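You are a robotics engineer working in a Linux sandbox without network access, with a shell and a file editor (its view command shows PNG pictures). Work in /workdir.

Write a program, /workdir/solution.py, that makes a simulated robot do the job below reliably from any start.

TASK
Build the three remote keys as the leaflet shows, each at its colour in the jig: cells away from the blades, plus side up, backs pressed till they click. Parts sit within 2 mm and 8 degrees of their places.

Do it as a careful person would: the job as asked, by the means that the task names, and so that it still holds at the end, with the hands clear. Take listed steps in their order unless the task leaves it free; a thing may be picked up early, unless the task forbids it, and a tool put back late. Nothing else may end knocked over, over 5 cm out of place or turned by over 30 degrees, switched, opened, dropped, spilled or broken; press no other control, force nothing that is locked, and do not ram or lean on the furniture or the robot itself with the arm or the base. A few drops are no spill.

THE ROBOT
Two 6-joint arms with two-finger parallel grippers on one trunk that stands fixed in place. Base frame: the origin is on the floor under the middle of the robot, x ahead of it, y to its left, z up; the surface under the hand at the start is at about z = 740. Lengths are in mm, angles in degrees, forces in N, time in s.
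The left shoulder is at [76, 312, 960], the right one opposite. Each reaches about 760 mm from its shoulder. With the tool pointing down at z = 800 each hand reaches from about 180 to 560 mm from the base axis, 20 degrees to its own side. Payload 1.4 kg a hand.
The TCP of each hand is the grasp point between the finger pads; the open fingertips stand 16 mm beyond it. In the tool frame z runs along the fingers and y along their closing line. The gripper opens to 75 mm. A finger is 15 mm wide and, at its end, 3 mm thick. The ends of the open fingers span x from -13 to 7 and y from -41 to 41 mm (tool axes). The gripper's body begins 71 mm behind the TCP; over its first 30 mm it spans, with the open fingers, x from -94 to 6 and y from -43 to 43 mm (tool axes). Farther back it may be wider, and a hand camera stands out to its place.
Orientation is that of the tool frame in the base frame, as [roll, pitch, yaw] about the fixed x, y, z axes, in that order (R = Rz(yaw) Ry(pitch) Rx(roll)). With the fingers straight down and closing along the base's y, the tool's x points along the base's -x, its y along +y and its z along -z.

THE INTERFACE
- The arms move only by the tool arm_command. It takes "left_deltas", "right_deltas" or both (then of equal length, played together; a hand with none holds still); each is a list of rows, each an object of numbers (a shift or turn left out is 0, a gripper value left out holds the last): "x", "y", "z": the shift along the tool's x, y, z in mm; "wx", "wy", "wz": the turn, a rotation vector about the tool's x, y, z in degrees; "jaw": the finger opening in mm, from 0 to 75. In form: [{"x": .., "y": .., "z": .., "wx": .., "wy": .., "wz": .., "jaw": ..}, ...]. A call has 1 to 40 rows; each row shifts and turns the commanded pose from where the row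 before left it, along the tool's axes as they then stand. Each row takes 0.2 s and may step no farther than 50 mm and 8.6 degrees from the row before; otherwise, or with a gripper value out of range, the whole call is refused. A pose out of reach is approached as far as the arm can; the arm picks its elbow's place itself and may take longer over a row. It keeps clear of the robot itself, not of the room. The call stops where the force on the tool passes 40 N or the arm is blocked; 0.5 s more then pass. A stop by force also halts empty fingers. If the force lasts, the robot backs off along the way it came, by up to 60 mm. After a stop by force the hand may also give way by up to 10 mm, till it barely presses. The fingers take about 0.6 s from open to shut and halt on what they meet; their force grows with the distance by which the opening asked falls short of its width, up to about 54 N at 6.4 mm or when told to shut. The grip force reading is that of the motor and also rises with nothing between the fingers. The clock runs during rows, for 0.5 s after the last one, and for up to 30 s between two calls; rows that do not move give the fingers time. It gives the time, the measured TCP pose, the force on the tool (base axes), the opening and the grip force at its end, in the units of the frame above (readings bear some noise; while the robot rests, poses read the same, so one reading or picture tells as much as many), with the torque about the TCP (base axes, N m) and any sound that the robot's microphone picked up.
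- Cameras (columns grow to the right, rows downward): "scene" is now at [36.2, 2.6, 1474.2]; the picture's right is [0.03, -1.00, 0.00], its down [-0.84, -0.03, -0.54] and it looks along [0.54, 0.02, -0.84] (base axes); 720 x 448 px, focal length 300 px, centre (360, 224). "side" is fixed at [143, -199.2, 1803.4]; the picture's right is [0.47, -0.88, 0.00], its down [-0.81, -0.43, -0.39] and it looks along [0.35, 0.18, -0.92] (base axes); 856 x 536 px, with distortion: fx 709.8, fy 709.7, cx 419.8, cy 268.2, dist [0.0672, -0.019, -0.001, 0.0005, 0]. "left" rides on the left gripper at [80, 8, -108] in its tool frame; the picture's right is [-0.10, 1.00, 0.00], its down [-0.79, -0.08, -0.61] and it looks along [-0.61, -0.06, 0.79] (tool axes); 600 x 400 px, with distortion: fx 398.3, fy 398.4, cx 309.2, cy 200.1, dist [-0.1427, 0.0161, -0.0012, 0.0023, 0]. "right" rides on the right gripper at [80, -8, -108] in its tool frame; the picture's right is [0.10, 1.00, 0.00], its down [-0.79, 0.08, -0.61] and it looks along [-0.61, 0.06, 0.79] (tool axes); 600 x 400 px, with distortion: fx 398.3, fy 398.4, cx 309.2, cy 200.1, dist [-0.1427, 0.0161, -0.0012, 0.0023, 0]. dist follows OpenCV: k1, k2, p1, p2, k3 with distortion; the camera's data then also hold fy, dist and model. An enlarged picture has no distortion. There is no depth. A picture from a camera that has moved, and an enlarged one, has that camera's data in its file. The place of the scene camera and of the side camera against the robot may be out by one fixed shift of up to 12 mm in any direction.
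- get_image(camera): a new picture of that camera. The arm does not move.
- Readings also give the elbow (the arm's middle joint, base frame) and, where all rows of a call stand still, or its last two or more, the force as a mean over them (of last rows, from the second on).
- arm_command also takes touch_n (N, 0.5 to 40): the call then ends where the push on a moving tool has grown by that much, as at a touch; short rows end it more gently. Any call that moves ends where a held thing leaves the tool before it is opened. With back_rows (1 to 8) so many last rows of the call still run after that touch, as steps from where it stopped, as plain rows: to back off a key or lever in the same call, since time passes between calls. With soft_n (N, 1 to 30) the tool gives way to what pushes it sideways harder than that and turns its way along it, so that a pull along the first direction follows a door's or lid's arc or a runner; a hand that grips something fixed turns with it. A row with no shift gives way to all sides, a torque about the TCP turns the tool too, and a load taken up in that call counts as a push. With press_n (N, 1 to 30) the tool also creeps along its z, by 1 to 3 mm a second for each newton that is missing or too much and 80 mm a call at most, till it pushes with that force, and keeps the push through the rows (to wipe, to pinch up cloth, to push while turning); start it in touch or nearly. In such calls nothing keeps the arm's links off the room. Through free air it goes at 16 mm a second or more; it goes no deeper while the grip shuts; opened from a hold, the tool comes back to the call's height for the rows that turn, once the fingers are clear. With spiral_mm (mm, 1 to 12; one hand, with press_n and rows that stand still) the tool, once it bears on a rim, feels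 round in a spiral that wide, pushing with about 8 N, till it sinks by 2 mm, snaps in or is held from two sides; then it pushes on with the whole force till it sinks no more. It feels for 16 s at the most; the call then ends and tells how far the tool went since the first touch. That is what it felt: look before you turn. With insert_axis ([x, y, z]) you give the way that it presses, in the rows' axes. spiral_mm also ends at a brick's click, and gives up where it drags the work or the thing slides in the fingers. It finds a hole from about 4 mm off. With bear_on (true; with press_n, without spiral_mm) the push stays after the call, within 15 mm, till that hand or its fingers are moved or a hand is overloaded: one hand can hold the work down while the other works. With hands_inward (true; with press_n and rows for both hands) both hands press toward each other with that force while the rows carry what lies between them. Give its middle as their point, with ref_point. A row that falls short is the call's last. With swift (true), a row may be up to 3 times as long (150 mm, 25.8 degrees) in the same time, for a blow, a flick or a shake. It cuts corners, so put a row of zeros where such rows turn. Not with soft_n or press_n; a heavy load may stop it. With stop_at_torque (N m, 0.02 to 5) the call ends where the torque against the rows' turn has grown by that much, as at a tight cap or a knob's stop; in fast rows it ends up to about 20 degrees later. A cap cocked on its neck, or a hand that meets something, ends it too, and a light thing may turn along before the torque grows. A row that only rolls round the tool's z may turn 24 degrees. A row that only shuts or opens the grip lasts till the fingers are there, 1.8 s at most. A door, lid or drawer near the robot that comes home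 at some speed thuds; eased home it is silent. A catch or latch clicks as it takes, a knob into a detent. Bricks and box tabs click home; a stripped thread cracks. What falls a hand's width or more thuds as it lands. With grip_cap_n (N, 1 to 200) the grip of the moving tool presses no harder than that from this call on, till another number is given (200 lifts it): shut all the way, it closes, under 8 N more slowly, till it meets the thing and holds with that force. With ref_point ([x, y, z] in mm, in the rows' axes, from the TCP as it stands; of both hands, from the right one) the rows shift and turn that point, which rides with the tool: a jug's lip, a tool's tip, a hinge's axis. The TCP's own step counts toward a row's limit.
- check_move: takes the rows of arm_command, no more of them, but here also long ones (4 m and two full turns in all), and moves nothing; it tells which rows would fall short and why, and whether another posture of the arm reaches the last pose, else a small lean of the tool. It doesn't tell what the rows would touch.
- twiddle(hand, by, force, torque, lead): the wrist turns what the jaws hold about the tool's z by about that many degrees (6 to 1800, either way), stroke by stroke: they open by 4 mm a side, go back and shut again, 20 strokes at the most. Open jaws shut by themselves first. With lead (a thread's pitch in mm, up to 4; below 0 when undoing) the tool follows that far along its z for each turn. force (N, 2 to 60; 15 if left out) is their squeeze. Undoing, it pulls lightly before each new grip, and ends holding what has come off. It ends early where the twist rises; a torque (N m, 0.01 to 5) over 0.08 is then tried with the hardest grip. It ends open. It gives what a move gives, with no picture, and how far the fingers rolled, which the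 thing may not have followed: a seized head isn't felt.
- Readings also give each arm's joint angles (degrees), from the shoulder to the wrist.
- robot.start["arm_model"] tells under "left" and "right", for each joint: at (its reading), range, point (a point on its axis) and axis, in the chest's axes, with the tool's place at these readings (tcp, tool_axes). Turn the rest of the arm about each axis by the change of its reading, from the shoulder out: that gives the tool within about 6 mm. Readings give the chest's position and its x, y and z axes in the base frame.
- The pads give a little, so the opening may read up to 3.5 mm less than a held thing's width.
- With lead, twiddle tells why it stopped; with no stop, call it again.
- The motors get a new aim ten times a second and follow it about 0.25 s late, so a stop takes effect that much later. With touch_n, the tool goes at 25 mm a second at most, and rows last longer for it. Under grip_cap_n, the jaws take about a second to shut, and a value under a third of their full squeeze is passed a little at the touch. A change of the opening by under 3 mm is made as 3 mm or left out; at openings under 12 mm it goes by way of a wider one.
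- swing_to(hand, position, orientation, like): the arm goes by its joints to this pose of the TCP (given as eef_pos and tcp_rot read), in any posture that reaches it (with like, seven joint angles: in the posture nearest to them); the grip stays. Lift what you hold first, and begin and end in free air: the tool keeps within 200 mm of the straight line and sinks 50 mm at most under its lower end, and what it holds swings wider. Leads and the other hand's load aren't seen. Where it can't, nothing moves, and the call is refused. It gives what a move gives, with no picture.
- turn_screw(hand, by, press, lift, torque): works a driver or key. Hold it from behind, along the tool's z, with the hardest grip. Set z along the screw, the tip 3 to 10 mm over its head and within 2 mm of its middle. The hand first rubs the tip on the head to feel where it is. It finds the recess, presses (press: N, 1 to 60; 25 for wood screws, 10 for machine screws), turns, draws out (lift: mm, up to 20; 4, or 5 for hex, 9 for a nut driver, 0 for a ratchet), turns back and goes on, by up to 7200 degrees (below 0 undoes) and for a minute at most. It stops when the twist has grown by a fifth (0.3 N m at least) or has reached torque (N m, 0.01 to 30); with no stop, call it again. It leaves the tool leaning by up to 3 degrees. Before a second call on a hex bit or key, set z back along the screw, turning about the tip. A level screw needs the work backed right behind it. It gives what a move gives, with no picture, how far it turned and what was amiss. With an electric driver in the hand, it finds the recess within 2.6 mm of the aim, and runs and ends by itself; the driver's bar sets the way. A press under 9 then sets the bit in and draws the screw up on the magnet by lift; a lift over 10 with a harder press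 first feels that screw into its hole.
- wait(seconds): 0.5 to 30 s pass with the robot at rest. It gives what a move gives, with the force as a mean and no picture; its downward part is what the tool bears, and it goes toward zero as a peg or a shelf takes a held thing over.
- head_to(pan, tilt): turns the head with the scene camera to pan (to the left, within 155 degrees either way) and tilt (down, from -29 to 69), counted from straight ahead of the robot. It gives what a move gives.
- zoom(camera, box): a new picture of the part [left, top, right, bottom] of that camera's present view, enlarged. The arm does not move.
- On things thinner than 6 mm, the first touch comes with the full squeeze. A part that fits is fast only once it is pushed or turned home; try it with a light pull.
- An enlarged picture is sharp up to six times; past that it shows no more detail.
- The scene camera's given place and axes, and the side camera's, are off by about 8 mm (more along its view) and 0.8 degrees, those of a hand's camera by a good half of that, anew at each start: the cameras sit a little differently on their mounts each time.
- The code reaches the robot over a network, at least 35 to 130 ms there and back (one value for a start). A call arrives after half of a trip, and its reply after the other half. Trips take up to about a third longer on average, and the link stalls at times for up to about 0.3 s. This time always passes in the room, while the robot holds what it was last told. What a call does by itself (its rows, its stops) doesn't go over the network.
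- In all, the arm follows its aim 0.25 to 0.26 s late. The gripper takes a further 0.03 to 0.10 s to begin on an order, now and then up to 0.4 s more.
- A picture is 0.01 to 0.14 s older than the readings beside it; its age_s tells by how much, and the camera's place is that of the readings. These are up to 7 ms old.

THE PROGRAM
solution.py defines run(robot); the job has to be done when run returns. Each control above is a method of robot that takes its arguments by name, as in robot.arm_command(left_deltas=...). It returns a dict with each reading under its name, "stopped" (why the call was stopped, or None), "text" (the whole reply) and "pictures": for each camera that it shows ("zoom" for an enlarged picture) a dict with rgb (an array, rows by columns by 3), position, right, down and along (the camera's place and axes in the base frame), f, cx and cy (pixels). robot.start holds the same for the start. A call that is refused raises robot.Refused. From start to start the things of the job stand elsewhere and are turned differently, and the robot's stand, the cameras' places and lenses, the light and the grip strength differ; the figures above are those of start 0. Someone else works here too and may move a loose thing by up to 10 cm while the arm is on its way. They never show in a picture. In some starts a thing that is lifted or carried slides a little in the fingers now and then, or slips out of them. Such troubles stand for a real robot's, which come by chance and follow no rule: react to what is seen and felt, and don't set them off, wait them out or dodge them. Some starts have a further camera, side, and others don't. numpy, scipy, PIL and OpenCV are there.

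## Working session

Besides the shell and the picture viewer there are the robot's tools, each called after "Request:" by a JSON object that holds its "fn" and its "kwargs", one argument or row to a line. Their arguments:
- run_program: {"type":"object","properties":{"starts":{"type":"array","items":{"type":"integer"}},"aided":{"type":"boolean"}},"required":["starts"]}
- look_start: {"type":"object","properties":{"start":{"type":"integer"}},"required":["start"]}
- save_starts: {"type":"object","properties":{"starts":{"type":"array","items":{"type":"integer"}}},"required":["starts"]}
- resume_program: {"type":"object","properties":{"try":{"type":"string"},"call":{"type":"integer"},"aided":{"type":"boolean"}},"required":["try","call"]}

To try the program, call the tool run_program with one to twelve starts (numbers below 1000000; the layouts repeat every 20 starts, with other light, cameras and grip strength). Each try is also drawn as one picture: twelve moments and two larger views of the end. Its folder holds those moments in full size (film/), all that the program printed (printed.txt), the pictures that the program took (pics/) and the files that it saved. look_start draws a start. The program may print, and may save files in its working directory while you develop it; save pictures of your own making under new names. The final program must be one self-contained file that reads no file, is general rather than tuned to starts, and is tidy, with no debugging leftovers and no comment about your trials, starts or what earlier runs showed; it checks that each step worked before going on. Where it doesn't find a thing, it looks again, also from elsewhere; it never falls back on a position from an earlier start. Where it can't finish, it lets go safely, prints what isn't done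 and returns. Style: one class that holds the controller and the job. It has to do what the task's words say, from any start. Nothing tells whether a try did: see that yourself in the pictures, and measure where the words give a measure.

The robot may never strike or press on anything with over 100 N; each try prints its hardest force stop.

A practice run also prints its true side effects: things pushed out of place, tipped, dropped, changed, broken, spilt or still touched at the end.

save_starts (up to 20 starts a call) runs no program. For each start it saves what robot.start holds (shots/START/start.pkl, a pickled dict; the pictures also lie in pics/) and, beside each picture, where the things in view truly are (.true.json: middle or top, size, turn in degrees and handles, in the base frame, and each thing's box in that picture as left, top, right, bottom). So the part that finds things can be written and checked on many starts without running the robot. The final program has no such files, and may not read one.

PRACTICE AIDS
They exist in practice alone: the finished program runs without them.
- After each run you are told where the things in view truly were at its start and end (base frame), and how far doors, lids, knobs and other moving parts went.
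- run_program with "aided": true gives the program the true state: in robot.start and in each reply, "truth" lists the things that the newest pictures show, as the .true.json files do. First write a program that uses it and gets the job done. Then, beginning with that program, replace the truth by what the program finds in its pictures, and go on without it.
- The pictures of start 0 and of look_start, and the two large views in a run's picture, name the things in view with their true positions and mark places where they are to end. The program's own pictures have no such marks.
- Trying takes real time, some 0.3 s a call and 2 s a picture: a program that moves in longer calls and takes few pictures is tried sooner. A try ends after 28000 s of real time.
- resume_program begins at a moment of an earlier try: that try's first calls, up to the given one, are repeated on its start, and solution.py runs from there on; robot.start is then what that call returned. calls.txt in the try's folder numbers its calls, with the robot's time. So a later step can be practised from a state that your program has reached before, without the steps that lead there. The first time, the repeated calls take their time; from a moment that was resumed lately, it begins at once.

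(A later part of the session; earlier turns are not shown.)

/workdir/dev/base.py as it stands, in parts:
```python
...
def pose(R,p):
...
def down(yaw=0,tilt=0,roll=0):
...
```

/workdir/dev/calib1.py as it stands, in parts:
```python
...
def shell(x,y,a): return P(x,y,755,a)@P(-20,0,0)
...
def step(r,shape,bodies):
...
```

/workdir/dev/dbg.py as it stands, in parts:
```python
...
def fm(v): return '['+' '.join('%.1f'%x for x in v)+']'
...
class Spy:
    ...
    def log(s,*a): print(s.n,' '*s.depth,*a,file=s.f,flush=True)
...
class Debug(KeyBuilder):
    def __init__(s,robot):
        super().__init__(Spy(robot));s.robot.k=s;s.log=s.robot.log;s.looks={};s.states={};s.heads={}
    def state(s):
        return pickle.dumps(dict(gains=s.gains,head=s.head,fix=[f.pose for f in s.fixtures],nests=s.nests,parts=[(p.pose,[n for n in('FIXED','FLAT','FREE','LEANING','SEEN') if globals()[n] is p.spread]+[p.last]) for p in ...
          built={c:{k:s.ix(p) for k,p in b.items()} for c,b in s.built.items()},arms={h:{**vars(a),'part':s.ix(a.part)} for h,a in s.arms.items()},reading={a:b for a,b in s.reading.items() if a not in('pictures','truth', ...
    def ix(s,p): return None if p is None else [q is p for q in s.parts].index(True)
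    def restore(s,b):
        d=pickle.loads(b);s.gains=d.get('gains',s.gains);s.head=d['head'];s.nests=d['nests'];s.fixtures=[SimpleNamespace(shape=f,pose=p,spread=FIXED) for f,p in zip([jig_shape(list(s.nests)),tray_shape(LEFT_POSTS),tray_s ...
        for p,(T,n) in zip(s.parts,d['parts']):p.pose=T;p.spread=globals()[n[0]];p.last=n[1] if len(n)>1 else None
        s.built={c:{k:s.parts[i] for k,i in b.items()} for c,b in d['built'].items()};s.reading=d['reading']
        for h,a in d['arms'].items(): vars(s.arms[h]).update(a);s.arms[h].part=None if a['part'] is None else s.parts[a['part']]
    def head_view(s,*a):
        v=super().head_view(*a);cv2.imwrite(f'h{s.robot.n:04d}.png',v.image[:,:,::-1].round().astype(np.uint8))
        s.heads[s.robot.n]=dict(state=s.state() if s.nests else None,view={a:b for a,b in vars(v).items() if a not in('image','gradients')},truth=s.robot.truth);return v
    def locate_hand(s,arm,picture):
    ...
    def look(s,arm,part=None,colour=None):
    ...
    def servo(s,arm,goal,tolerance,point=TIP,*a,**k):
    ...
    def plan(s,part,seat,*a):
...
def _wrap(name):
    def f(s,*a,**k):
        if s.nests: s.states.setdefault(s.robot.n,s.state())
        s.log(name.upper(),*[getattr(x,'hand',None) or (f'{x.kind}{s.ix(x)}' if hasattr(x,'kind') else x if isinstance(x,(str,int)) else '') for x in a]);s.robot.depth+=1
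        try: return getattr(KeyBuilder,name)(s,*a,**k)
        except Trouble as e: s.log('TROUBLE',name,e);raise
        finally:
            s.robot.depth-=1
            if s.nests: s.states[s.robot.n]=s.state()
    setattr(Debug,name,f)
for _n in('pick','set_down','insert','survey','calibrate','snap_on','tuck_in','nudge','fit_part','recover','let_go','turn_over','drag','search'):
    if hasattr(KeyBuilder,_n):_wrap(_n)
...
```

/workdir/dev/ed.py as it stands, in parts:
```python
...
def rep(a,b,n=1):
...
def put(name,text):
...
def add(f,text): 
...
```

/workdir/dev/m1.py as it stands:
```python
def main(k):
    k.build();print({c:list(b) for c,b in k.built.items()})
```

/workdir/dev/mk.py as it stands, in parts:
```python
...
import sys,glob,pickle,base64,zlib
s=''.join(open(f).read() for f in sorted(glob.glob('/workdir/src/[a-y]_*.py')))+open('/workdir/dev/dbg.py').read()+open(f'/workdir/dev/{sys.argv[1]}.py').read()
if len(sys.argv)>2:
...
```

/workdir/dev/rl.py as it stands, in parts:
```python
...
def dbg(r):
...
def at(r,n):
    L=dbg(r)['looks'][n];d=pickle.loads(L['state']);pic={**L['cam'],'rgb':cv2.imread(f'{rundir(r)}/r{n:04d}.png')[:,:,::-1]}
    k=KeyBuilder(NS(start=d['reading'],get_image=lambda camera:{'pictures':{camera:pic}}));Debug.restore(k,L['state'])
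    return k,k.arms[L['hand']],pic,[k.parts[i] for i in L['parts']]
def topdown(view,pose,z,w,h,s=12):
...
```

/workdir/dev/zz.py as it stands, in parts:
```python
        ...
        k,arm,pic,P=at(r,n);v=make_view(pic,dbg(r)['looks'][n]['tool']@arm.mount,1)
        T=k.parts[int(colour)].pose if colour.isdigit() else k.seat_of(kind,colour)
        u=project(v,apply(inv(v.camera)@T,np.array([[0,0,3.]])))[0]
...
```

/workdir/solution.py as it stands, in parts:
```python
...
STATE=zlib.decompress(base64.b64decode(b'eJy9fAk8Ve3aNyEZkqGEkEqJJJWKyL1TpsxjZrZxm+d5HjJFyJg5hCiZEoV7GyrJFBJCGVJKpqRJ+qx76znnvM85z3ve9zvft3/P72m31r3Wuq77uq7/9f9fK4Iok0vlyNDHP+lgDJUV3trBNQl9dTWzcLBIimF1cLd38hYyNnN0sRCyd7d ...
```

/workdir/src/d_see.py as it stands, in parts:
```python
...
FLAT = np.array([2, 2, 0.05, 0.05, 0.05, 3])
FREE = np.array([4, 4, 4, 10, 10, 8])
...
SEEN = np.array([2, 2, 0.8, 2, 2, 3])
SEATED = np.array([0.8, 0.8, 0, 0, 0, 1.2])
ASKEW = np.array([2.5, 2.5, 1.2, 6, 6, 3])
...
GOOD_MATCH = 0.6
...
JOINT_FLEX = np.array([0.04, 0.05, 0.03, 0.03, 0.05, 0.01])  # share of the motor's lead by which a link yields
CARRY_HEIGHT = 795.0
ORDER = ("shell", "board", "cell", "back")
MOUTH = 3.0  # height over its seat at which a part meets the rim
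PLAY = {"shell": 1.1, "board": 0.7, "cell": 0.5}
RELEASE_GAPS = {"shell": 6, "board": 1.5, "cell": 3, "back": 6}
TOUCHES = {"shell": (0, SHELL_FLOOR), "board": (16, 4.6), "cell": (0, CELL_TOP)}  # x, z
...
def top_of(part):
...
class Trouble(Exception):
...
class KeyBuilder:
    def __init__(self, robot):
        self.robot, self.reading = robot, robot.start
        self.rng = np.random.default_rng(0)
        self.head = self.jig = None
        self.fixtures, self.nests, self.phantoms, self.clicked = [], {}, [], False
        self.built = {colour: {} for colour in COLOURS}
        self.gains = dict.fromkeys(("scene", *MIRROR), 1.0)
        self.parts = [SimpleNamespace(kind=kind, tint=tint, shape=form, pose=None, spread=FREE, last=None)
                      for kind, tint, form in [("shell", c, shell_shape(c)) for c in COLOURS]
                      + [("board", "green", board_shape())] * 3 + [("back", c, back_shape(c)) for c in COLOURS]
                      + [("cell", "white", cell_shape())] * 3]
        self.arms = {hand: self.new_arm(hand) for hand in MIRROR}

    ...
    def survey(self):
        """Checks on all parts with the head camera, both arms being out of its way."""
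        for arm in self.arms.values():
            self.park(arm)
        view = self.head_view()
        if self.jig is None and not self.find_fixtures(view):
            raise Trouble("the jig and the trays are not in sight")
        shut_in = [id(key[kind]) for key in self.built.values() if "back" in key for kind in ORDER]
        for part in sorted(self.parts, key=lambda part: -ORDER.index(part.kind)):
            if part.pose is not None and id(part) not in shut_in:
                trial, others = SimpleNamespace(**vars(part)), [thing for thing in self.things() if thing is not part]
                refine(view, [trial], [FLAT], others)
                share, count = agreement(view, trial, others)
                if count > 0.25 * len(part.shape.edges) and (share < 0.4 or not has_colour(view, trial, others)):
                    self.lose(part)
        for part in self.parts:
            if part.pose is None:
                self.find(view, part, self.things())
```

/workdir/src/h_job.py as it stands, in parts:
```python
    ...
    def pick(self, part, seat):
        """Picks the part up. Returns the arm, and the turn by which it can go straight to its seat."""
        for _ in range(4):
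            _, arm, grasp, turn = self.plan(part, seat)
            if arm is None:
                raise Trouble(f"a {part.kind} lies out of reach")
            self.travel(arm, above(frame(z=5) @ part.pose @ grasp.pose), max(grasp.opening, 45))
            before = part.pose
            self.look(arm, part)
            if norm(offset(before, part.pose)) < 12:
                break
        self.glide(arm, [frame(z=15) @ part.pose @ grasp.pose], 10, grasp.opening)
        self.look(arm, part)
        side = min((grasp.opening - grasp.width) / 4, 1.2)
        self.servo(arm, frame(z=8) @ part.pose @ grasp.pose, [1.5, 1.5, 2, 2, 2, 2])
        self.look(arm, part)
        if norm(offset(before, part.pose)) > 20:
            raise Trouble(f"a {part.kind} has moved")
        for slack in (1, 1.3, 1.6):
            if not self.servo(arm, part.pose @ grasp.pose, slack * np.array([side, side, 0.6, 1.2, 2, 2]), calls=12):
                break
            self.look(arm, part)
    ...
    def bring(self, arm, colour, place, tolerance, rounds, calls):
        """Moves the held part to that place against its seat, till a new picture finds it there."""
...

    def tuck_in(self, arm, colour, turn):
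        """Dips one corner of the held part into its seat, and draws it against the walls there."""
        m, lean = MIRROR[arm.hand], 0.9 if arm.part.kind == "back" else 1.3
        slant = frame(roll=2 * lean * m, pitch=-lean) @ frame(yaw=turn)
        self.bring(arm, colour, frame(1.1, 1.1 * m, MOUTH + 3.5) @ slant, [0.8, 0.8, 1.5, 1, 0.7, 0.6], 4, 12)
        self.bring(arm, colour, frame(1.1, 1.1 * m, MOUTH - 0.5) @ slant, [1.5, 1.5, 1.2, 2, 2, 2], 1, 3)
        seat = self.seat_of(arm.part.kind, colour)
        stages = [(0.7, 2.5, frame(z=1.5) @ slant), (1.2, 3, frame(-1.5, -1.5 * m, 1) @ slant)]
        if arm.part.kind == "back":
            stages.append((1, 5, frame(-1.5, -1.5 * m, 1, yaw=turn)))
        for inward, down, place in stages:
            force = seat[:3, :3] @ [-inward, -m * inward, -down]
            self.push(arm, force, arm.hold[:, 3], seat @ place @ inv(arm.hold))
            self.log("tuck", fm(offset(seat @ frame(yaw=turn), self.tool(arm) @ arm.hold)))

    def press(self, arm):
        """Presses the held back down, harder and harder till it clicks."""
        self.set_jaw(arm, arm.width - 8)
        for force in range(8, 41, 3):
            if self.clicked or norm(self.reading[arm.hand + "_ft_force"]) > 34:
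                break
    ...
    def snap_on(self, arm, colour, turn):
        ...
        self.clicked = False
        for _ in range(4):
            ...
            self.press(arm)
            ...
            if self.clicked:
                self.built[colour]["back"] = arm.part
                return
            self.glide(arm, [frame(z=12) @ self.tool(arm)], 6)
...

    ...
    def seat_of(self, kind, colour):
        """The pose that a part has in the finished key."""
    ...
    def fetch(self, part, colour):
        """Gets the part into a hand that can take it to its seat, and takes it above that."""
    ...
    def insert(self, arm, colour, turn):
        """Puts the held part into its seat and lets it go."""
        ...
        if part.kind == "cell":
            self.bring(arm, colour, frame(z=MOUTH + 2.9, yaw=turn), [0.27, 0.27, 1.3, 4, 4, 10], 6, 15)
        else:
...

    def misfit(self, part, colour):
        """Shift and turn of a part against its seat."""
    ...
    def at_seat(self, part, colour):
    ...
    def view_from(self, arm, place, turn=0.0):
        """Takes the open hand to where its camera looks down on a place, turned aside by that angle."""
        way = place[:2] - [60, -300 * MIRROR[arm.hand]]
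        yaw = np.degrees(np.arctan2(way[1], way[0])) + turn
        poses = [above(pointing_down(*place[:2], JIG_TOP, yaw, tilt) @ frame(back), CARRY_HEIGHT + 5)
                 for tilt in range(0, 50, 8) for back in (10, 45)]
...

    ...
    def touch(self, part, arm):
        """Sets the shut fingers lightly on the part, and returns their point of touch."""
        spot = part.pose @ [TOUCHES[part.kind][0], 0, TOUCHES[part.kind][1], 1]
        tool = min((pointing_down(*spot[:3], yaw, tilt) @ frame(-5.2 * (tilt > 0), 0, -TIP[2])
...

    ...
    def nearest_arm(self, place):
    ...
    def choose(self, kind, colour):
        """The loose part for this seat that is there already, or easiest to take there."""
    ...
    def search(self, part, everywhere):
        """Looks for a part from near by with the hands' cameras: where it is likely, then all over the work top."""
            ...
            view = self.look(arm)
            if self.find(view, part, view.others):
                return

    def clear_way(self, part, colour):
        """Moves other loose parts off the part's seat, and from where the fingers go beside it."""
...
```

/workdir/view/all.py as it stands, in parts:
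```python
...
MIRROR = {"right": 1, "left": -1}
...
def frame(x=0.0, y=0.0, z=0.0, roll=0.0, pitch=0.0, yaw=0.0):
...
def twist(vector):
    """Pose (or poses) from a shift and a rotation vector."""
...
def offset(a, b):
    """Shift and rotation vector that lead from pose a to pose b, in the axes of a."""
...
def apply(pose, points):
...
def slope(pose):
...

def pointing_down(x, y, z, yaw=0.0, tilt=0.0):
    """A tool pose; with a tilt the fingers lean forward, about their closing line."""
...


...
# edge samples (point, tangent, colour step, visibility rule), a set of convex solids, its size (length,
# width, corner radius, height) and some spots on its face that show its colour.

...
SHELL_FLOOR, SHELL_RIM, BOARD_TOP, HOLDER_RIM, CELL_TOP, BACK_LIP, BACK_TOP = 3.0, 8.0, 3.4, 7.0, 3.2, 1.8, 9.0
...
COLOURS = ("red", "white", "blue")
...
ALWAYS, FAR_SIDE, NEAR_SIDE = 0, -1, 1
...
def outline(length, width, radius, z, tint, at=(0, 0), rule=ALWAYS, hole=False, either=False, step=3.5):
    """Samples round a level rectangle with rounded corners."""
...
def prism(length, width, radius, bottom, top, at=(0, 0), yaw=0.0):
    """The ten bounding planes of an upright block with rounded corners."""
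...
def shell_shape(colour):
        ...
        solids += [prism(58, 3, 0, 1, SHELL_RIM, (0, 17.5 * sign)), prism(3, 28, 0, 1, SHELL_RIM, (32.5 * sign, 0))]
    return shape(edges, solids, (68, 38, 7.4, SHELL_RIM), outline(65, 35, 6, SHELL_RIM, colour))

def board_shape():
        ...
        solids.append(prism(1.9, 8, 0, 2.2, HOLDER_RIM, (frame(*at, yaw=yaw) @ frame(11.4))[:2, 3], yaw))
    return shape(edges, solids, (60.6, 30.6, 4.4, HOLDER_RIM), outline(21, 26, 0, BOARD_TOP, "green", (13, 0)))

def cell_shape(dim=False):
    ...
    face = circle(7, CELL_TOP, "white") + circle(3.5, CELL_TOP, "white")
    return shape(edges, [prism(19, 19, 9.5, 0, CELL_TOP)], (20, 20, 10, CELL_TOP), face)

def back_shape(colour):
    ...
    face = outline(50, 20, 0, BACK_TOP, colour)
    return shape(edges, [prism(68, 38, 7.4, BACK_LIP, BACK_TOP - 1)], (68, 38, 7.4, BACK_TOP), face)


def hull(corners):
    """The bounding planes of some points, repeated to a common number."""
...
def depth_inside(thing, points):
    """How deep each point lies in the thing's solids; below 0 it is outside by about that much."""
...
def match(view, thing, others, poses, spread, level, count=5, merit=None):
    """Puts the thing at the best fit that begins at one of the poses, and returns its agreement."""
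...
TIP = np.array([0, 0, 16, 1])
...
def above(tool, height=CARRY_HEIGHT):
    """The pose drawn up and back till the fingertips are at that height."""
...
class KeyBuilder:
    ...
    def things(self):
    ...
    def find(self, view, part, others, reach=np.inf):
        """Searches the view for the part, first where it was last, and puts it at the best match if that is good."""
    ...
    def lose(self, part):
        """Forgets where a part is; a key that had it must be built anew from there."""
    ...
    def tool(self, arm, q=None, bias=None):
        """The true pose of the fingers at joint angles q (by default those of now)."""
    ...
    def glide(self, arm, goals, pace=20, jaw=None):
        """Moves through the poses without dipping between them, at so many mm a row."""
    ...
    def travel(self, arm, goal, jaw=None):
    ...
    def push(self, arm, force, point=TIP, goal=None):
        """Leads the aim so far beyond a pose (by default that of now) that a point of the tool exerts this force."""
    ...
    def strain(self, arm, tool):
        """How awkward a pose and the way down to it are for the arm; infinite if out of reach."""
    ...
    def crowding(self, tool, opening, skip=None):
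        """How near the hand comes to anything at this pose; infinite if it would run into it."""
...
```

View /workdir/view/a.png

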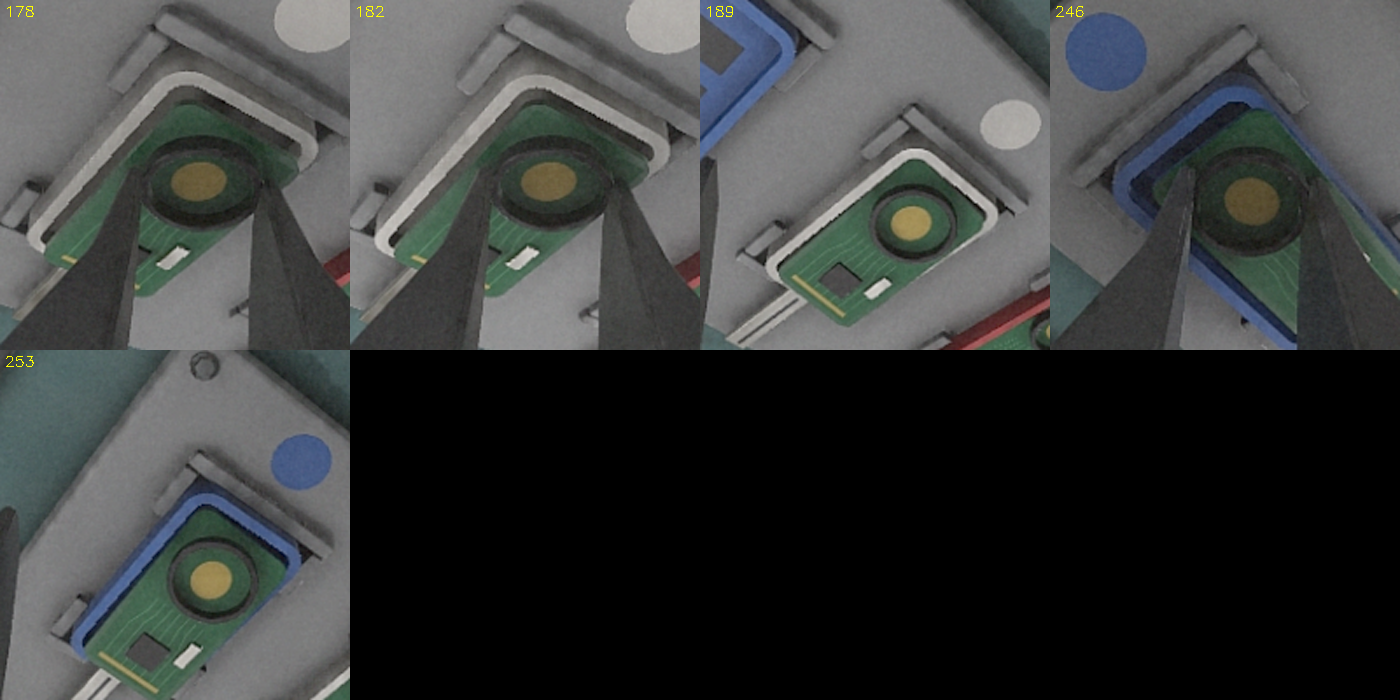

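```bash
cd /workdir/dev && cat > x.py <<'E'
from ed import *
put('tuck_in','''
    def tuck_in(self, arm, colour, turn):
        """Dips one corner of the held part into its seat, and draws it against the walls there."""
        m, shallow = MIRROR[arm.hand], arm.part.kind == "back"
        lean = 0.9 if shallow else 1.3
        slant = frame(roll=2 * lean * m, pitch=-lean) @ frame(yaw=turn)
        self.bring(arm, colour, frame(0.9, 0.9 * m, MOUTH + 3.5) @ slant, [0.8, 0.8, 1.5, 1, 0.7, 0.6], 4, 12)
        self.bring(arm, colour, frame(0.9, 0.9 * m, MOUTH) @ slant, [1.5, 1.5, 1.3, 2, 2, 2], 1, 3)
        seat, point = self.seat_of(arm.part.kind, colour), arm.hold[:, 3]
        corner, place = seat @ frame(-1.2, -1.2 * m, 1.2), inv(seat) @ self.tool(arm) @ point
        for pull in np.arange(0.5, 3, 0.4):
            self.push(arm, seat[:3, :3] @ [-pull, -m * pull, -3], point, corner @ slant @ inv(arm.hold))
            before, place = place, inv(seat) @ self.tool(arm) @ point
            stopped = pull > 1 and norm(place - before) < 0.4 and max(place[0], m * place[1]) < 0.2
            if stopped or (place[2] < MOUTH / 2 and not shallow):
                break
        self.log("tucked %.1f" % pull, fm(place[:3]))
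        if shallow:
            self.push(arm, seat[:3, :3] @ [-1, -m, -5], point, corner @ frame(yaw=turn) @ inv(arm.hold))
''')
rep('''                self.built[colour]["back"] = arm.part
''','')
rep('"shell": 6, "board": 1.5, "cell": 3, "back": 6','"shell": 12, "board": 1.5, "cell": 3, "back": 12')
import re
s=open('/workdir/src/d_see.py').read();s=re.sub(r'TOUCHES = .*\n','',s);open('/workdir/src/d_see.py','w').write(s)
rep('''[TOUCHES[part.kind][0], 0, TOUCHES[part.kind][1], 1]''','''[*part.shape.touch, 1]''')
put('shape','''
def shape(edges, solids, size=None, face=(), touch=None):
    return SimpleNamespace(edges=np.array(edges), solids=np.array(solids), size=size,
                           face=[spot[:3] for spot in face], touch=touch)
''')
rep('''width, corner radius, height) and some spots on its face that show its colour.''','''width, corner radius, height), some spots on its face that show its colour, and a spot to touch it at.''')
rep('''outline(65, 35, 6, SHELL_RIM, colour))''','''outline(65, 35, 6, SHELL_RIM, colour), (8, 0, SHELL_FLOOR))''')
rep('''    return shape(edges, solids, (60.6, 30.6, 4.4, HOLDER_RIM), outline(21, 26, 0, BOARD_TOP, "green", (13, 0)))''','''    face = outline(21, 26, 0, BOARD_TOP, "green", (13, 0))
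    return shape(edges, solids, (60.6, 30.6, 4.4, HOLDER_RIM), face, (2, 0, BOARD_TOP))''')
rep('''(20, 20, 10, CELL_TOP), face)''','''(20, 20, 10, CELL_TOP), face, (0, 0, CELL_TOP))''')
rep('''def hull(''','''def key_shape(colour):
    """A shell with its back on."""
    top = SHELL_RIM - BACK_LIP + BACK_TOP
    edges = (outline(68.2, 38.15, 7.4, top - 1, colour, rule=FAR_SIDE)
             + outline(68.2, 38.2, 7.4, 0.9, colour, rule=NEAR_SIDE)
             + outline(68.2, 38.15, 7.4, top - 1, "white", rule=NEAR_SIDE)
             + outline(38.3, 8.2, 0, 5.2, "white", (54.9, 0), either=True, step=6))
    solids = [prism(68, 38, 7.4, 0.9, top - 1), prism(40, 8, 0, 3, 5.2, (54, 0))]
    return shape(edges, solids, (68, 38, 7.4, top), outline(50, 20, 0, top, colour), (0, 0, top))


def hull(''')
rep('''        self.built = {colour: {} for colour in COLOURS}
''','''        self.built, self.closed = {colour: {} for colour in COLOURS}, set()
''')
rep('''        shut_in = [id(key[kind]) for key in self.built.values() if "back" in key for kind in ORDER]
''','')
rep(' and id(part) not in shut_in','')
put('nudge','''
    def nudge(self, arm, part, colour, rub, force):
        """Rubs a part that has stuck on the rim of its seat toward that seat, and presses it down."""
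        gap = (self.seat_of(part.kind, colour) - part.pose)[:2, 3]
        along = np.r_[gap + 10 * part.pose[:2, 2], 0]
        along /= norm(along) + 1e-9
        point = self.touch(part, arm)
        start = self.tool(arm)
        for pull in np.arange(1, 4, 0.4) if rub else ():
            self.push(arm, pull * along - [0, 0, 4], point, frame(*along) @ self.tool(arm))
            if ((self.tool(arm) - start) @ point)[:3] @ along > norm(gap) + 1:
                break
        self.push(arm, [0, 0, -force], point)
        self.log("rubbed", fm(((self.tool(arm) - start) @ point)[:3]), "at", fm((inv(self.seat_of(part.kind, colour)) @ self.tool(arm) @ point)[:3]))
        self.push(arm, [0, 0, 0])
''')
put('seated','''
    def seated(self, arm, part, colour, lean):
        """Looks for a part at its seat, and tells whether it lies in it, leaning no more than that."""
        self.view_from(arm, self.seat_of(part.kind, colour)[:3, 3])
        part.spread = FREE
        view = self.look(arm, colour=colour)
        seat, others = self.seat_of(part.kind, colour), [other for other in view.others if other is not part]
        flat, free = SimpleNamespace(**vars(part)), SimpleNamespace(**vars(part))
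        draws = self.rng.normal(size=(4000, 6))
        share = match(view, flat, others, seat @ twist(draws[:300] * SEATED), SEATED, 2, 2)
        free_share = match(view, free, others, seat @ frame(z=1.5) @ twist(draws * ASKEW), ASKEW, 2, 4)
        self.log("SEATED?", part.kind, fm([*self.misfit(free, colour), slope(free.pose)]), "flat", fm(self.misfit(flat, colour)[[0, 1, 3]]), "%.2f %.2f" % (share, free_share))
        level = share > free_share - 0.02 or (slope(free.pose) < lean and share > free_share - 0.35)
        if level and share > GOOD_MATCH and np.all(abs(self.misfit(flat, colour)) < [PLAY[part.kind] + 0.7] * 3 + [3]):
            part.pose, part.spread = flat.pose, FLAT
            return True
        if free_share > GOOD_MATCH:
            part.pose, part.spread = free.pose, SEEN
        else:
            self.look(arm, part)
        return False
''')
put('fit_part','''
    def settle(self, arm, part, colour):
        """Works on a part at its seat till it is seen to lie in it. A cell is pressed in any case."""
        small = part.kind == "cell"
        for nudges in range(5):
            sits = self.seated(arm, part, colour, 3 + 0.7 * nudges if small else 1.5)
            if sits and (nudges or not small):
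                self.built[colour][part.kind] = part
                return True
            if nudges == 4 or not self.at_seat(part, colour):
                return False
            self.nudge(arm, part, colour, not sits, 11 + 4 * nudges if small else 6)

    def fit_part(self, kind, colour):
        """Puts a part of this kind into the key. Once the back has clicked, the key counts as one shell."""
        part = self.choose(kind, colour)
        if kind != "back" and self.at_seat(part, colour) and self.settle(self.nearest_arm(top_of(part)), part, colour):
            return
        self.clear_way(part, colour)
        arm, turn = self.fetch(part, colour)
        self.insert(arm, colour, turn)
        if kind == "back":
            key, self.built[colour] = self.built[colour], {}
            self.parts = [other for other in self.parts if id(other) not in map(id, (key["board"], key["cell"], part))]
            self.closed.add(colour)
            part = key["shell"]
            part.shape = key_shape(colour)
        if not self.settle(arm, part, colour):
            raise Trouble(f"the {part.kind} of the {colour} key doesn't go home")
''')
put('build','''
    def open_steps(self):
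        return [(kind, colour) for kind in ORDER for colour in COLOURS
                if kind not in self.built[colour] and (kind == "shell" or colour not in self.closed)]

    def attempt(self, action, *arguments):
        """Runs an action, and tells whether it went through."""
        try:
            action(*arguments)
        except (Trouble, self.robot.Refused) as trouble:
            print(f"{action.__name__}: {trouble}")
            return False
        return True

    def build(self):
        failures, given_up = dict.fromkeys(self.open_steps(), 0), set()
        ready = any(self.attempt(self.prepare) for _ in range(3))
        while ready and (steps := [step for step in self.open_steps() if step[1] not in given_up]):
            if not self.attempt(self.fit_part, *steps[0]):
                failures[steps[0]] += 1
                if failures[steps[0]] == PATIENCE:
                    given_up.add(steps[0][1])
                ready = any(self.attempt(self.recover) for _ in range(PATIENCE))
            elif steps[0][0] not in dict(self.open_steps()):
                self.attempt(self.survey)
        for arm in self.arms.values():
            self.attempt(self.park, arm)
        for kind, colour in self.open_steps():
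            print(f"not done: the {kind} of the {colour} key")
''')
rep('''CARRY_HEIGHT = 795.0
''','''CARRY_HEIGHT = 795.0
PATIENCE = 4  # how often a step may fail
''')
E
python3 x.py; cd ..; python3 - <<'E'
s=open('dev/dbg.py').read()
s=s.replace("s.looks={};","s.all=list(s.parts);s.looks={};").replace("for p in s.parts],","for p in s.all],closed=s.closed,kept=[s.ix(p) for p in s.parts],").replace("[q is p for q in s.parts]","[q is p for q in s.all]")
s=s.replace("        d=pickle.loads(b);","        s.all=list(s.parts);d=pickle.loads(b);")
s=s.replace("else s.parts[a['part']]\n","else s.parts[a['part']]\n        s.closed=d.get('closed',set());s.parts=[s.all[i] for i in d.get('kept',range(12))]\n        for c in s.closed:s.all[COLOURS.index(c)].shape=key_shape(c)\n")
open('dev/dbg.py','w').write(s)
s=open('dev/rl.py').read().replace("[k.parts[i] for i in L","[k.all[i] for i in L");open('dev/rl.py','w').write(s)
s=open('dev/zz.py').read().replace("k.parts[","k.all[");open('dev/zz.py','w').write(s)
open('dev/m1.py','w').write("def main(k):\n    k.build()\n")
E
sed -i "s/\\\\|pressed/\\\\|pressed\\\\|tucked/" dev/sm; python3 dev/mk.py m1
```

```text
(no output)
```

Request:
{"fn": "run_program", "kwargs": {
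  "starts": [1,2,9],
  "aided": true
}}

```text
start 1: the program ran to its end; ended at 802 s after 777 calls; force stops 0; side effects: none; picture: runs/026_start1/film.png
truly, at the start (base frame, mm): key shell middle [489.0, 237.0, 759.0], turned -87.0 degrees; circuit board middle [478.0, -195.0, 759.0], turned -90.0 degrees; coin cell middle [572.0, 281.0, 748.0], turned -83.0 degrees; key shell middle [493.0, 167.0, 759.0], turned -90.0 degrees; circuit board middle [478.0, -259.0, 759.0], turned -90.0 degrees; coin cell middle [575.0, 240.0, 748.0], turned -93.0 degrees; key shell middle [489.0, 297.0, 759.0], turned -89.0 degrees; circuit board middle [481.0, -319.0, 759.0], turned -92.0 degrees; coin cell middle [591.0, 178.0, 753.0], turned -85.0 degrees; key back middle [568.0, -407.0, 744.0], turned -6.0 degrees; key back middle [568.0, -195.0, 754.0], turned -90.0 degrees; key back middle [668.0, -314.0, 744.0], turned -23.0 degrees
truly, at the end (base frame, mm): key shell middle [518.0, 61.0, 756.0], turned -90.0 degrees; circuit board middle [498.0, 62.0, 759.0], turned -90.0 degrees; coin cell middle [483.0, 62.0, 760.0], turned -99.0 degrees; key shell middle [518.0, -14.0, 756.0], turned -90.0 degrees; circuit board middle [498.0, -90.0, 759.0], turned -90.0 degrees; coin cell middle [482.0, -13.0, 760.0], turned -114.0 degrees; key shell middle [518.0, -89.0, 756.0], turned -90.0 degrees; circuit board middle [498.0, -13.0, 759.0], turned -91.0 degrees; coin cell middle [483.0, -90.0, 760.0], turned 158.0 degrees; key back middle [498.0, 61.0, 763.0], turned 90.0 degrees; key back middle [498.0, -14.0, 763.0], turned -90.0 degrees; key back middle [498.0, -89.0, 763.0], turned 90.0 degrees

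start 2: the program ran to its end; ended at 671 s after 667 calls; force stops 0; side effects: none; picture: runs/026_start2/film.png
truly, at the start (base frame, mm): key shell middle [479.0, 232.0, 759.0], turned -88.0 degrees; circuit board middle [461.0, -199.0, 759.0], turned -90.0 degrees; coin cell middle [575.0, 270.0, 748.0], turned -92.0 degrees; key shell middle [480.0, 160.0, 759.0], turned -86.0 degrees; circuit board middle [460.0, -263.0, 759.0], turned -90.0 degrees; coin cell middle [573.0, 227.0, 757.0], turned -90.0 degrees; key shell middle [478.0, 298.0, 759.0], turned -91.0 degrees; circuit board middle [471.0, -321.0, 759.0], turned -86.0 degrees; coin cell middle [570.0, 172.0, 754.0], turned -91.0 degrees; key back middle [575.0, -387.0, 747.0], turned -165.0 degrees; key back middle [551.0, -199.0, 754.0], turned -90.0 degrees; key back middle [550.0, -263.0, 754.0], turned -90.0 degrees
truly, at the end (base frame, mm): key shell middle [501.0, 57.0, 756.0], turned -90.0 degrees; circuit board middle [481.0, 57.0, 759.0], turned -91.0 degrees; coin cell middle [466.0, 58.0, 760.0], turned -86.0 degrees; key shell middle [501.0, -18.0, 756.0], turned -90.0 degrees; circuit board middle [481.0, -93.0, 759.0], turned -90.0 degrees; coin cell middle [466.0, -19.0, 760.0], turned -122.0 degrees; key shell middle [500.0, -93.0, 756.0], turned -90.0 degrees; circuit board middle [481.0, -18.0, 759.0], turned -90.0 degrees; coin cell middle [466.0, -93.0, 760.0], turned -168.0 degrees; key back middle [481.0, 57.0, 763.0], turned -90.0 degrees; key back middle [481.0, -18.0, 763.0], turned -90.0 degrees; key back middle [480.0, -93.0, 763.0], turned -90.0 degrees
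f: stopped in row 17 (left hand): the held thing left the tool; the commanded pose is now the measured one

start 9: the program ran to its end; ended at 766 s after 810 calls; force stops 0; side effects: none; picture: runs/026_start9/film.png
truly, at the start (base frame, mm): key shell middle [494.0, 129.0, 759.0], turned -91.0 degrees; circuit board middle [437.0, -301.0, 759.0], turned -93.0 degrees; coin cell middle [583.0, 181.0, 752.0], turned -107.0 degrees; key shell middle [504.0, 66.0, 759.0], turned -97.0 degrees; circuit board middle [434.0, -360.0, 759.0], turned -95.0 degrees; coin cell middle [576.0, 135.0, 748.0], turned -96.0 degrees; key shell middle [502.0, 190.0, 759.0], turned -95.0 degrees; circuit board middle [428.0, -423.0, 759.0], turned -95.0 degrees; coin cell middle [586.0, 71.0, 748.0], turned -96.0 degrees; key back middle [485.0, -513.0, 744.0], turned 42.0 degrees; key back middle [530.0, -305.0, 754.0], turned -95.0 degrees; key back middle [710.0, -426.0, 744.0], turned 38.0 degrees
truly, at the end (base frame, mm): key shell middle [504.0, -46.0, 756.0], turned -95.0 degrees; circuit board middle [478.0, -118.0, 759.0], turned -97.0 degrees; coin cell middle [457.0, -191.0, 760.0], turned 71.0 degrees; key shell middle [498.0, -120.0, 756.0], turned -96.0 degrees; circuit board middle [472.0, -193.0, 759.0], turned -95.0 degrees; coin cell middle [469.0, -42.0, 760.0], turned -108.0 degrees; key shell middle [491.0, -194.0, 756.0], turned -95.0 degrees; circuit board middle [484.0, -43.0, 759.0], turned -96.0 degrees; coin cell middle [464.0, -116.0, 760.0], turned -92.0 degrees; key back middle [484.0, -44.0, 763.0], turned 85.0 degrees; key back middle [478.0, -118.0, 763.0], turned -95.0 degrees; key back middle [710.0, -426.0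, 744.0], turned 38.0 degrees
f: a back lies out of reach
f: a back lies out of reach
f: a back lies out of reach
f: a back lies out of reach
not done: the back of the blue key
```

```bash
cd /workdir && cat > dev/sm <<'E'
#!/usr/bin/env python3
# compact story of runs: only what is unusual
import sys,re,glob
for r in [x for a in sys.argv[1:] for x in sorted(glob.glob(f'/workdir/runs/{a}' if 'start' in a else f'/workdir/runs/{a}_*'))]:
    o='== '+r.split('/')[-1]
    for l in open(r+'/log.txt'):
        w=l.split()
        if len(w)<2:continue
        if w[1]=='FIT_PART':o+=f' |{w[0]} {w[2][:2]}{w[3][0].upper()}'
        elif w[1]=='SEATED?':
            v=[float(x) for x in re.findall(r'-?\d+\.\d+',l)]
            if v[-2]<.75 or v[-2]<v[-1]-.06 or max(map(abs,v[5:7]))>1.15 or v[4]>3.5:o+=f' ({w[0]} sl{v[4]} xy{v[5]},{v[6]} {v[-2]}/{v[-1]})'
        elif w[1] in('SET_DOWN','NUDGE','SEARCH','DRAG','TURN_OVER'):o+=' '+{'SET_DOWN':'SD','NUDGE':'N'}.get(w[1],w[1])
        elif w[1]=='pressed':o+=' P'+w[2]
        elif w[1]=='tucked' and float(w[2])>2.2:o+=f' T{w[0]}:'+''.join(w[2:3])+' '.join(w[3:])
        elif w[1]=='SOUND' and 'snap' not in l:o+=f' {w[0]}:'+w[3]
        elif w[1]=='TROUBLE' and w[2] in('fit_part','recover'):o+=f' !{w[0]} '+re.sub('stopped in row.*held thing.*','SLIP',' '.join(w[3:]))[:70]
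        elif 'Error' in l:o+=l
    print(o,'END',w[0])
E
dev/sm 026; cd dev; cat > x.py <<'E'
from rl import *
k,arm,pic,P=at('026_start9',max(dbg('026_start9')['looks']));arm=k.arms['right']
for t in (30,40,45,48,55,60):
    r=max(r for r in range(500,800,5) if k.strain(arm,pointing_down(60+r,-300,749,0,t)@frame(-5.2,0,-16))<np.inf)
    print(t,r,k.crowding(pointing_down(60+r,-300,749,0,t)@frame(-5.2,0,-16),0))
E
python3 x.py
```

```text
== 026_start1 |16 shR |45 shW |78 shB SD |155 boR |199 boW |240 boB |277 ceR (374 sl5.4 xy-0.5,0.1 0.87/0.98) N (390 sl3.6 xy-0.6,0.4 0.94/0.91) |390 ceW N |501 ceB SD (590 sl5.1 xy1.8,0.5 0.92/0.99) N |611 baR P11 |655 baW P14 |698 baB P35 T758:2.9[-2.5 -1.3 1.1] P8 END 768
== 026_start2 |16 shR |45 shW |87 shB SD |151 boR |195 boW |226 boB |273 ceR (355 sl1.3 xy1.3,-0.4 0.98/1.0) N (373 sl3.7 xy-0.8,1.0 0.99/0.98) |373 ceW (450 sl2.8 xy-0.2,1.0 0.92/0.99) N |461 ceB SD !476 SLIP |486 ceB (507 sl2.2 xy1.4,0.7 0.96/1.0) N |528 baR P11 |573 baW P11 |617 baB P11 END 658
== 026_start9 |16 shR |49 shW |78 shB SD |148 boR (180 sl3.6 xy3.3,1.3 0.57/0.91) N (200 sl3.4 xy3.5,0.3 0.48/0.88) N |214 boW (262 sl8.5 xy1.0,2.3 0.55/0.91) N (278 sl8.1 xy1.1,2.0 0.55/0.9) N (312 sl9.5 xy0.9,1.6 0.54/0.91) N |332 boB T365:2.5[-2.2 -1.4 2.0] |379 ceR N |520 ceW (591 sl3.4 xy0.7,-0.2 0.7/1.0) N |604 ceB SD (661 sl2.1 xy1.7,1.0 0.99/0.99) N |684 baR P14 |728 baW P14 |777 baB !777 a back lies out of reach |786 baB !786 a back lies out of reach |794 baB !794 a back lies out of reach |802 baB !802 a back lies out of reach END 802
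30 630 0
40 670 0
45 690 0
48 705 0
55 725 inf
60 740 inf
```

```bash
cd /workdir && dev/lg 026_start1 728 762 "tuck\|press\|look"; echo; dev/lg 026_start9 168 214 "tuck\|rub\|held\|SEATED"; dev/lg 026_start9 245 332 "tuck\|rub\|held\|SEATED"; cd dev; python3 tr.py board 026_start9; python3 ov2.py 4 z 026_start9 "B(170,180)[-2:]+[200]+B(250,262)[-2:]+[278,312]"
```

```text
738 pressed 35 [-1.2 0.9 34.1]
740 look r cam 0.67/411/2 jump 0.5 0.1 held 0.74 [-8.2 -0.2 -22.6 31.3 1.7 89.7] at [506.8 -83.7 759.7 -1.5 0.2 179.0]
742 look r cam 0.64/456/2 jump 0.6 0.2 held 0.80 [-8.3 -0.2 -22.6 31.2 1.6 89.7] at [506.2 -84.0 767.4 -1.4 -0.2 179.0]
749 look r cam 0.64/435/2 jump 0.5 0.1 held 0.79 [-8.3 -0.2 -22.6 31.1 1.6 89.7] at [508.9 -81.0 764.2 -1.9 1.1 179.8]
751 look r cam 0.62/424/2 jump 0.5 0.1 held 0.79 [-8.3 -0.2 -22.6 31.1 1.5 89.7] at [509.5 -80.9 762.2 -2.0 1.3 179.6]
758 tucked 2.9 [-2.5 -1.3 1.1]
761 pressed 8 [1.7 1.7 5.4]

169 look r cam 0.90/398/1 jump 0.8 0 held 0.69 [10.2 10.6 -20.0 -0.2 0 45.2] at [497.7 -44.8 760.6 2.8 -1.3 -5.6]
172 look r cam 0.89/413/1 jump 0.2 0.1 held 0.68 [10.2 10.6 -20.0 -0.3 0 45.2] at [497.5 -43.7 761.7 2.8 -1.3 -5.5]
174 look r cam 0.89/393/1 jump 0.2 0.1 held 0.69 [10.2 10.6 -20.0 -0.3 0 45.2] at [497.9 -44.1 758.2 2.7 -1.6 -5.5]
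175 tucked 0.5 [0.9 -0.5 1.1]
180 SEATED? board [3.4 0.6 1.5 -0.4 3.6] flat [3.3 1.3 1.7] 0.57 0.91
196 rubbed [-3.6 -0.1 -0.7] at [4.1 0 5.0]
200 SEATED? board [1.5 -0.8 2.0 0.3 3.4] flat [3.5 0.3 1.1] 0.48 0.88
210 rubbed [-6.3 6.3 -1.2] at [-4.1 5.4 6.4]
214 SEATED? board [0.3 0.2 0.3 0.9 1.5] flat [0.4 0.3 0.8] 0.82 0.84
245 look r cam 0.90/516/1 jump 0.3 0.1 held 0.70 [13.6 -7.7 -19.6 0 0 -30.6] at [491.3 -119.7 762.9 2.8 -1.5 -5.5]
249 look r cam 0.89/524/1 jump 0.4 0.1 held 0.69 [13.6 -7.7 -19.6 -0.1 0 -30.6] at [490.5 -120.7 761.5 2.6 -1.3 -5.6]
251 look r cam 0.89/515/1 jump 0.9 0.1 held 0.70 [13.6 -7.7 -19.6 -0.1 0 -30.7] at [490.0 -120.0 761.5 2.6 -1.3 -5.6]
253 look r cam 0.88/540/1 jump 0.4 0.1 held 0.70 [13.6 -7.7 -19.6 -0.2 0.1 -30.8] at [488.8 -118.6 758.2 2.4 -1.0 -5.6]
257 tucked 1.7 [-1.4 -0.1 3.4]
262 SEATED? board [0.9 2.5 0.4 -1.0 8.5] flat [1.0 2.3 0.5] 0.55 0.91
274 rubbed [0.1 -3.7 -2.5] at [4.8 -1.0 5.0]
278 SEATED? board [1.5 2.6 -0.6 -0.1 8.1] flat [1.1 2.0 0.1] 0.55 0.90
308 rubbed [-0.6 -4.0 -1.3] at [3.2 -0.5 4.5]
312 SEATED? board [1.1 2.2 -0.4 3.9 9.5] flat [0.9 1.6 3.4] 0.54 0.91
328 rubbed [0.6 -2.6 -0.3] at [4.3 -0.4 5.7]
332 SEATED? board [-1.0 -0.8 0.4 -0.1 0.2] flat [-0.8 -0.6 -0.2] 0.91 0.91
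026_start9 red  174:762/3 180:760/4 214:759/0 451:758/0 483:759/0
026_start9 white  253:762/3 262:760/9 332:759/0 584:758/0 587:759/0 772:758/0 777:759/0
026_start9 blue  359:762/3 370:759/0
```

View /workdir/view/a.png

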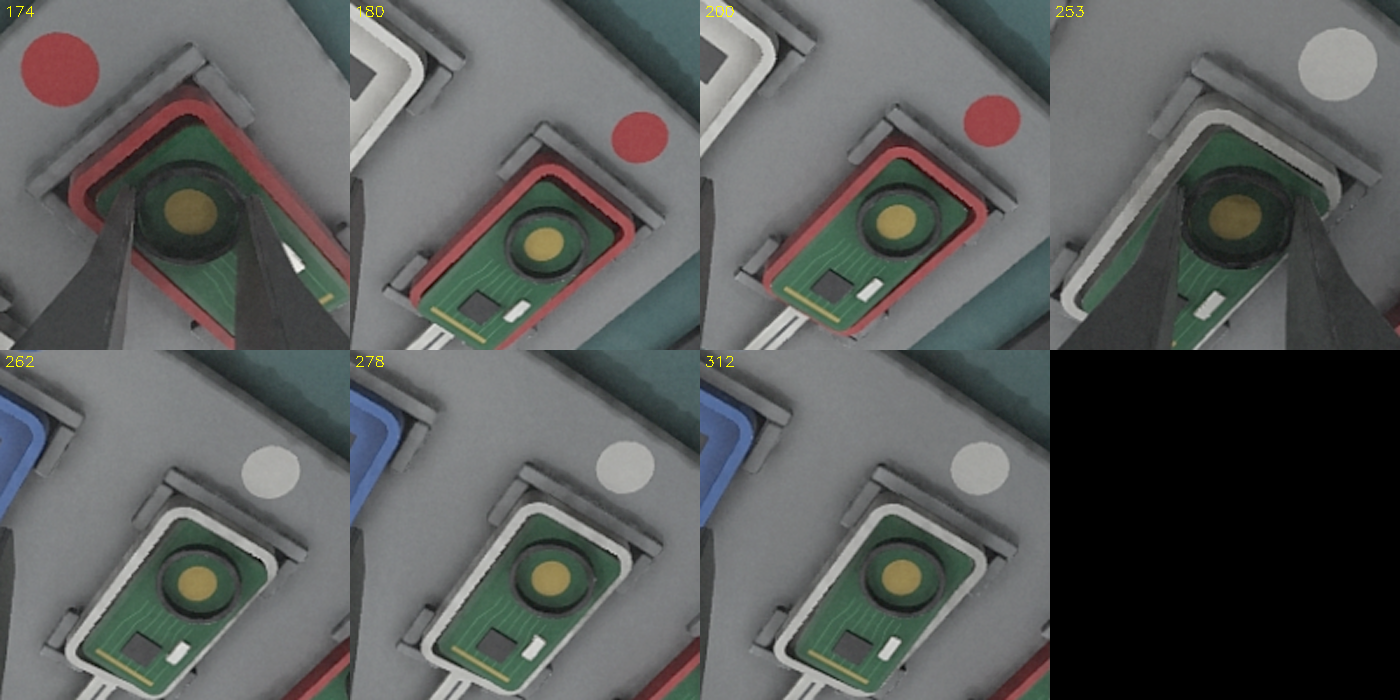

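```bash
cd /workdir/dev && cat > x.py <<'E'
from ed import *
rep('''seat @ frame(-1.2, -1.2 * m, 1.2), inv''','''seat @ frame(-1.8, -1.8 * m, 1.2), inv''')
rep('''            stopped = pull > 1 and norm(place - before) < 0.4 and max(place[0], m * place[1]) < 0.2
            if stopped or (place[2] < MOUTH / 2 and not shallow):
''','''            short, still = max(place[0], m * place[1]), norm(place - before) < 0.4
            if (still and pull > 1.5 and short < 0) if shallow else place[2] < 2 and (still or short < -0.5):
''')
rep('''@ along > norm(gap) + 1:''','''@ along > norm(gap) + (1 if part.kind == "cell" else 4):''')
rep('[0.27, 0.27, 1.3, 4, 4, 10], 6, 15','[0.35, 0.35, 1.3, 4, 4, 10], 5, 10')
put('touch','''
    def touch_pose(self, arm, spot):
        """The easiest pose in which the lowest edge of the shut fingers rests on a spot."""
        return min((pointing_down(*spot[:3], bearing(arm.hand, spot), tilt) @ frame(-5.2, 0, -TIP[2])
                    for tilt in range(8, 49, 4)), key=lambda pose: self.strain(arm, pose))

    def touch(self, arm, spot):
        """Sets the shut fingers lightly on a spot, and returns their point of touch."""
        tool = self.touch_pose(arm, spot)
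        point = inv(tool) @ spot
        self.travel(arm, above(frame(z=10) @ tool), 0)
        self.glide(arm, [frame(z=14) @ tool], 10)
        self.look(arm)
        self.servo(arm, frame(z=3) @ tool, [1.2, 1.2, 1.2, 3, 3, 5], point, 12)
        self.push(arm, [0, 0, -1], point, tool)
        self.push(arm, [0, 0, -4], point)
        return point

    def rub(self, arm, point, way):
        """Draws the touching fingers that way, pulling harder while they stick."""
        along, start, pull = way / norm(way), self.tool(arm), 1.0
        gone = 0
        while gone < norm(way) and pull < 5:
            goal = frame(*along * (gone + np.clip((norm(way) - gone) / 3, 1, 6))) @ start
            self.push(arm, pull * along - [0, 0, 4], point, goal)
            before, gone = gone, ((self.tool(arm) - start) @ point)[:3] @ along
            pull += 0.4 * (gone < before + 1)

    def drag(self, part):
        """Slides a part that can't be gripped where it lies toward a place where it can."""
        pose, options = part.pose, []
        rim = np.array(outline(*part.shape.size[:3], 2.5, "white"))[:, :3]
        others = [thing for thing in self.things() if thing is not part]
        overlap = max(max(depth_inside(other, apply(pose, rim)).max() for other in others), 0)
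        for angle in range(0, 360, 45):
            for distance in (12, 25, 38, 50):
                way = (frame(yaw=angle) @ frame(distance))[:3, 3]
                part.pose = frame(*way) @ pose
                if any(depth_inside(other, apply(part.pose, rim)).max() > overlap + 0.5 for other in others):
                    break
                options.append((min(self.plan(part, None)[0], 500 + part.pose[0, 3]) + 0.3 * distance, way))
        part.pose = pose
        way = min(options, key=lambda option: option[0], default=(0, np.array([-10, 0, 0])))[1]
        ahead = np.clip(way @ pose[:3, 0], -20, 20) * (part.kind == "back")
        spot = pose @ frame(ahead) @ [*part.shape.touch, 1]
        arm = self.nearest_arm(spot)
        self.rub(arm, self.touch(arm, spot), way)
        self.push(arm, [0, 0, 0])
        self.lose(part)
        part.last = part.last + way
        if not self.search(part, False):
            raise Trouble(f"a {part.kind} was lost in dragging")
''')
put('nudge','''
    def nudge(self, arm, part, colour, astray, force):
        """Rubs a part that has stuck on the rim of its seat toward that seat, and presses it down."""
        gap = (self.seat_of(part.kind, colour) - part.pose)[:2, 3]
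        way = np.r_[gap + 10 * part.pose[:2, 2], 0] + 1e-6
        point = self.touch(arm, part.pose @ [*part.shape.touch, 1])
        if astray:
            self.rub(arm, point, way / norm(way) * (norm(gap) + (1 if part.kind == "cell" else 4)))
        self.push(arm, [0, 0, -force], point)
        self.log("rubbed", fm((inv(self.seat_of(part.kind, colour)) @ self.tool(arm) @ point)[:3]))
        self.push(arm, [0, 0, 0])
''')
rep('''def pointing_down(''','''def bearing(hand, place):
    return np.degrees(np.arctan2(place[1] + 300 * MIRROR[hand], place[0] - 60))


def pointing_down(''')
rep('''        way = place[:2] - [60, -300 * MIRROR[arm.hand]]
        yaw = np.degrees(np.arctan2(way[1], way[0])) + turn
''','''        yaw = bearing(arm.hand, place) + turn
''')
rep('''(68, 38, 7.4, BACK_TOP), face)''','''(68, 38, 7.4, BACK_TOP), face, (0, 0, BACK_TOP))''')
rep('''    return shape(edges, [prism(68, 38, 7.4, BACK_LIP, BACK_TOP - 1)],''','''    solids = [prism(68, 38, 7.4, BACK_LIP, BACK_TOP - 1)]
    return shape(edges, solids,''')
rep('''            if self.find(view, part, view.others):
                return
''','''            if self.find(view, part, view.others):
                return True
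        return False
''')
rep('''        for _ in range(4):
            _, arm, grasp, turn = self.plan(part, seat)
            if arm is None:
                raise Trouble(f"a {part.kind} lies out of reach")
''','''        for _ in range(4):
            _, arm, grasp, turn = self.plan(part, seat)
            if arm is None:
                arm = self.nearest_arm(top_of(part))
                self.view_from(arm, top_of(part))
                self.look(arm, part)
                self.drag(part)
                continue
''')
rep('''            if norm(offset(before, part.pose)) < 12:
                break
''','''            if norm(offset(before, part.pose)) < 12:
                break
        else:
            raise Trouble(f"a {part.kind} can't be gripped where it lies")
''')
E
python3 x.py; cd ..; sed -i 's/    setattr(Debug,name,f)/    f.__name__=name;setattr(Debug,name,f)/' dev/dbg.py; cat > dev/m2.py <<'E'
def main(k):
    k.restore(STATE);k.prepare=lambda:None;k.build()
E
python3 dev/mk.py m2 026_start9 777 777
```

```text
(no output)
```

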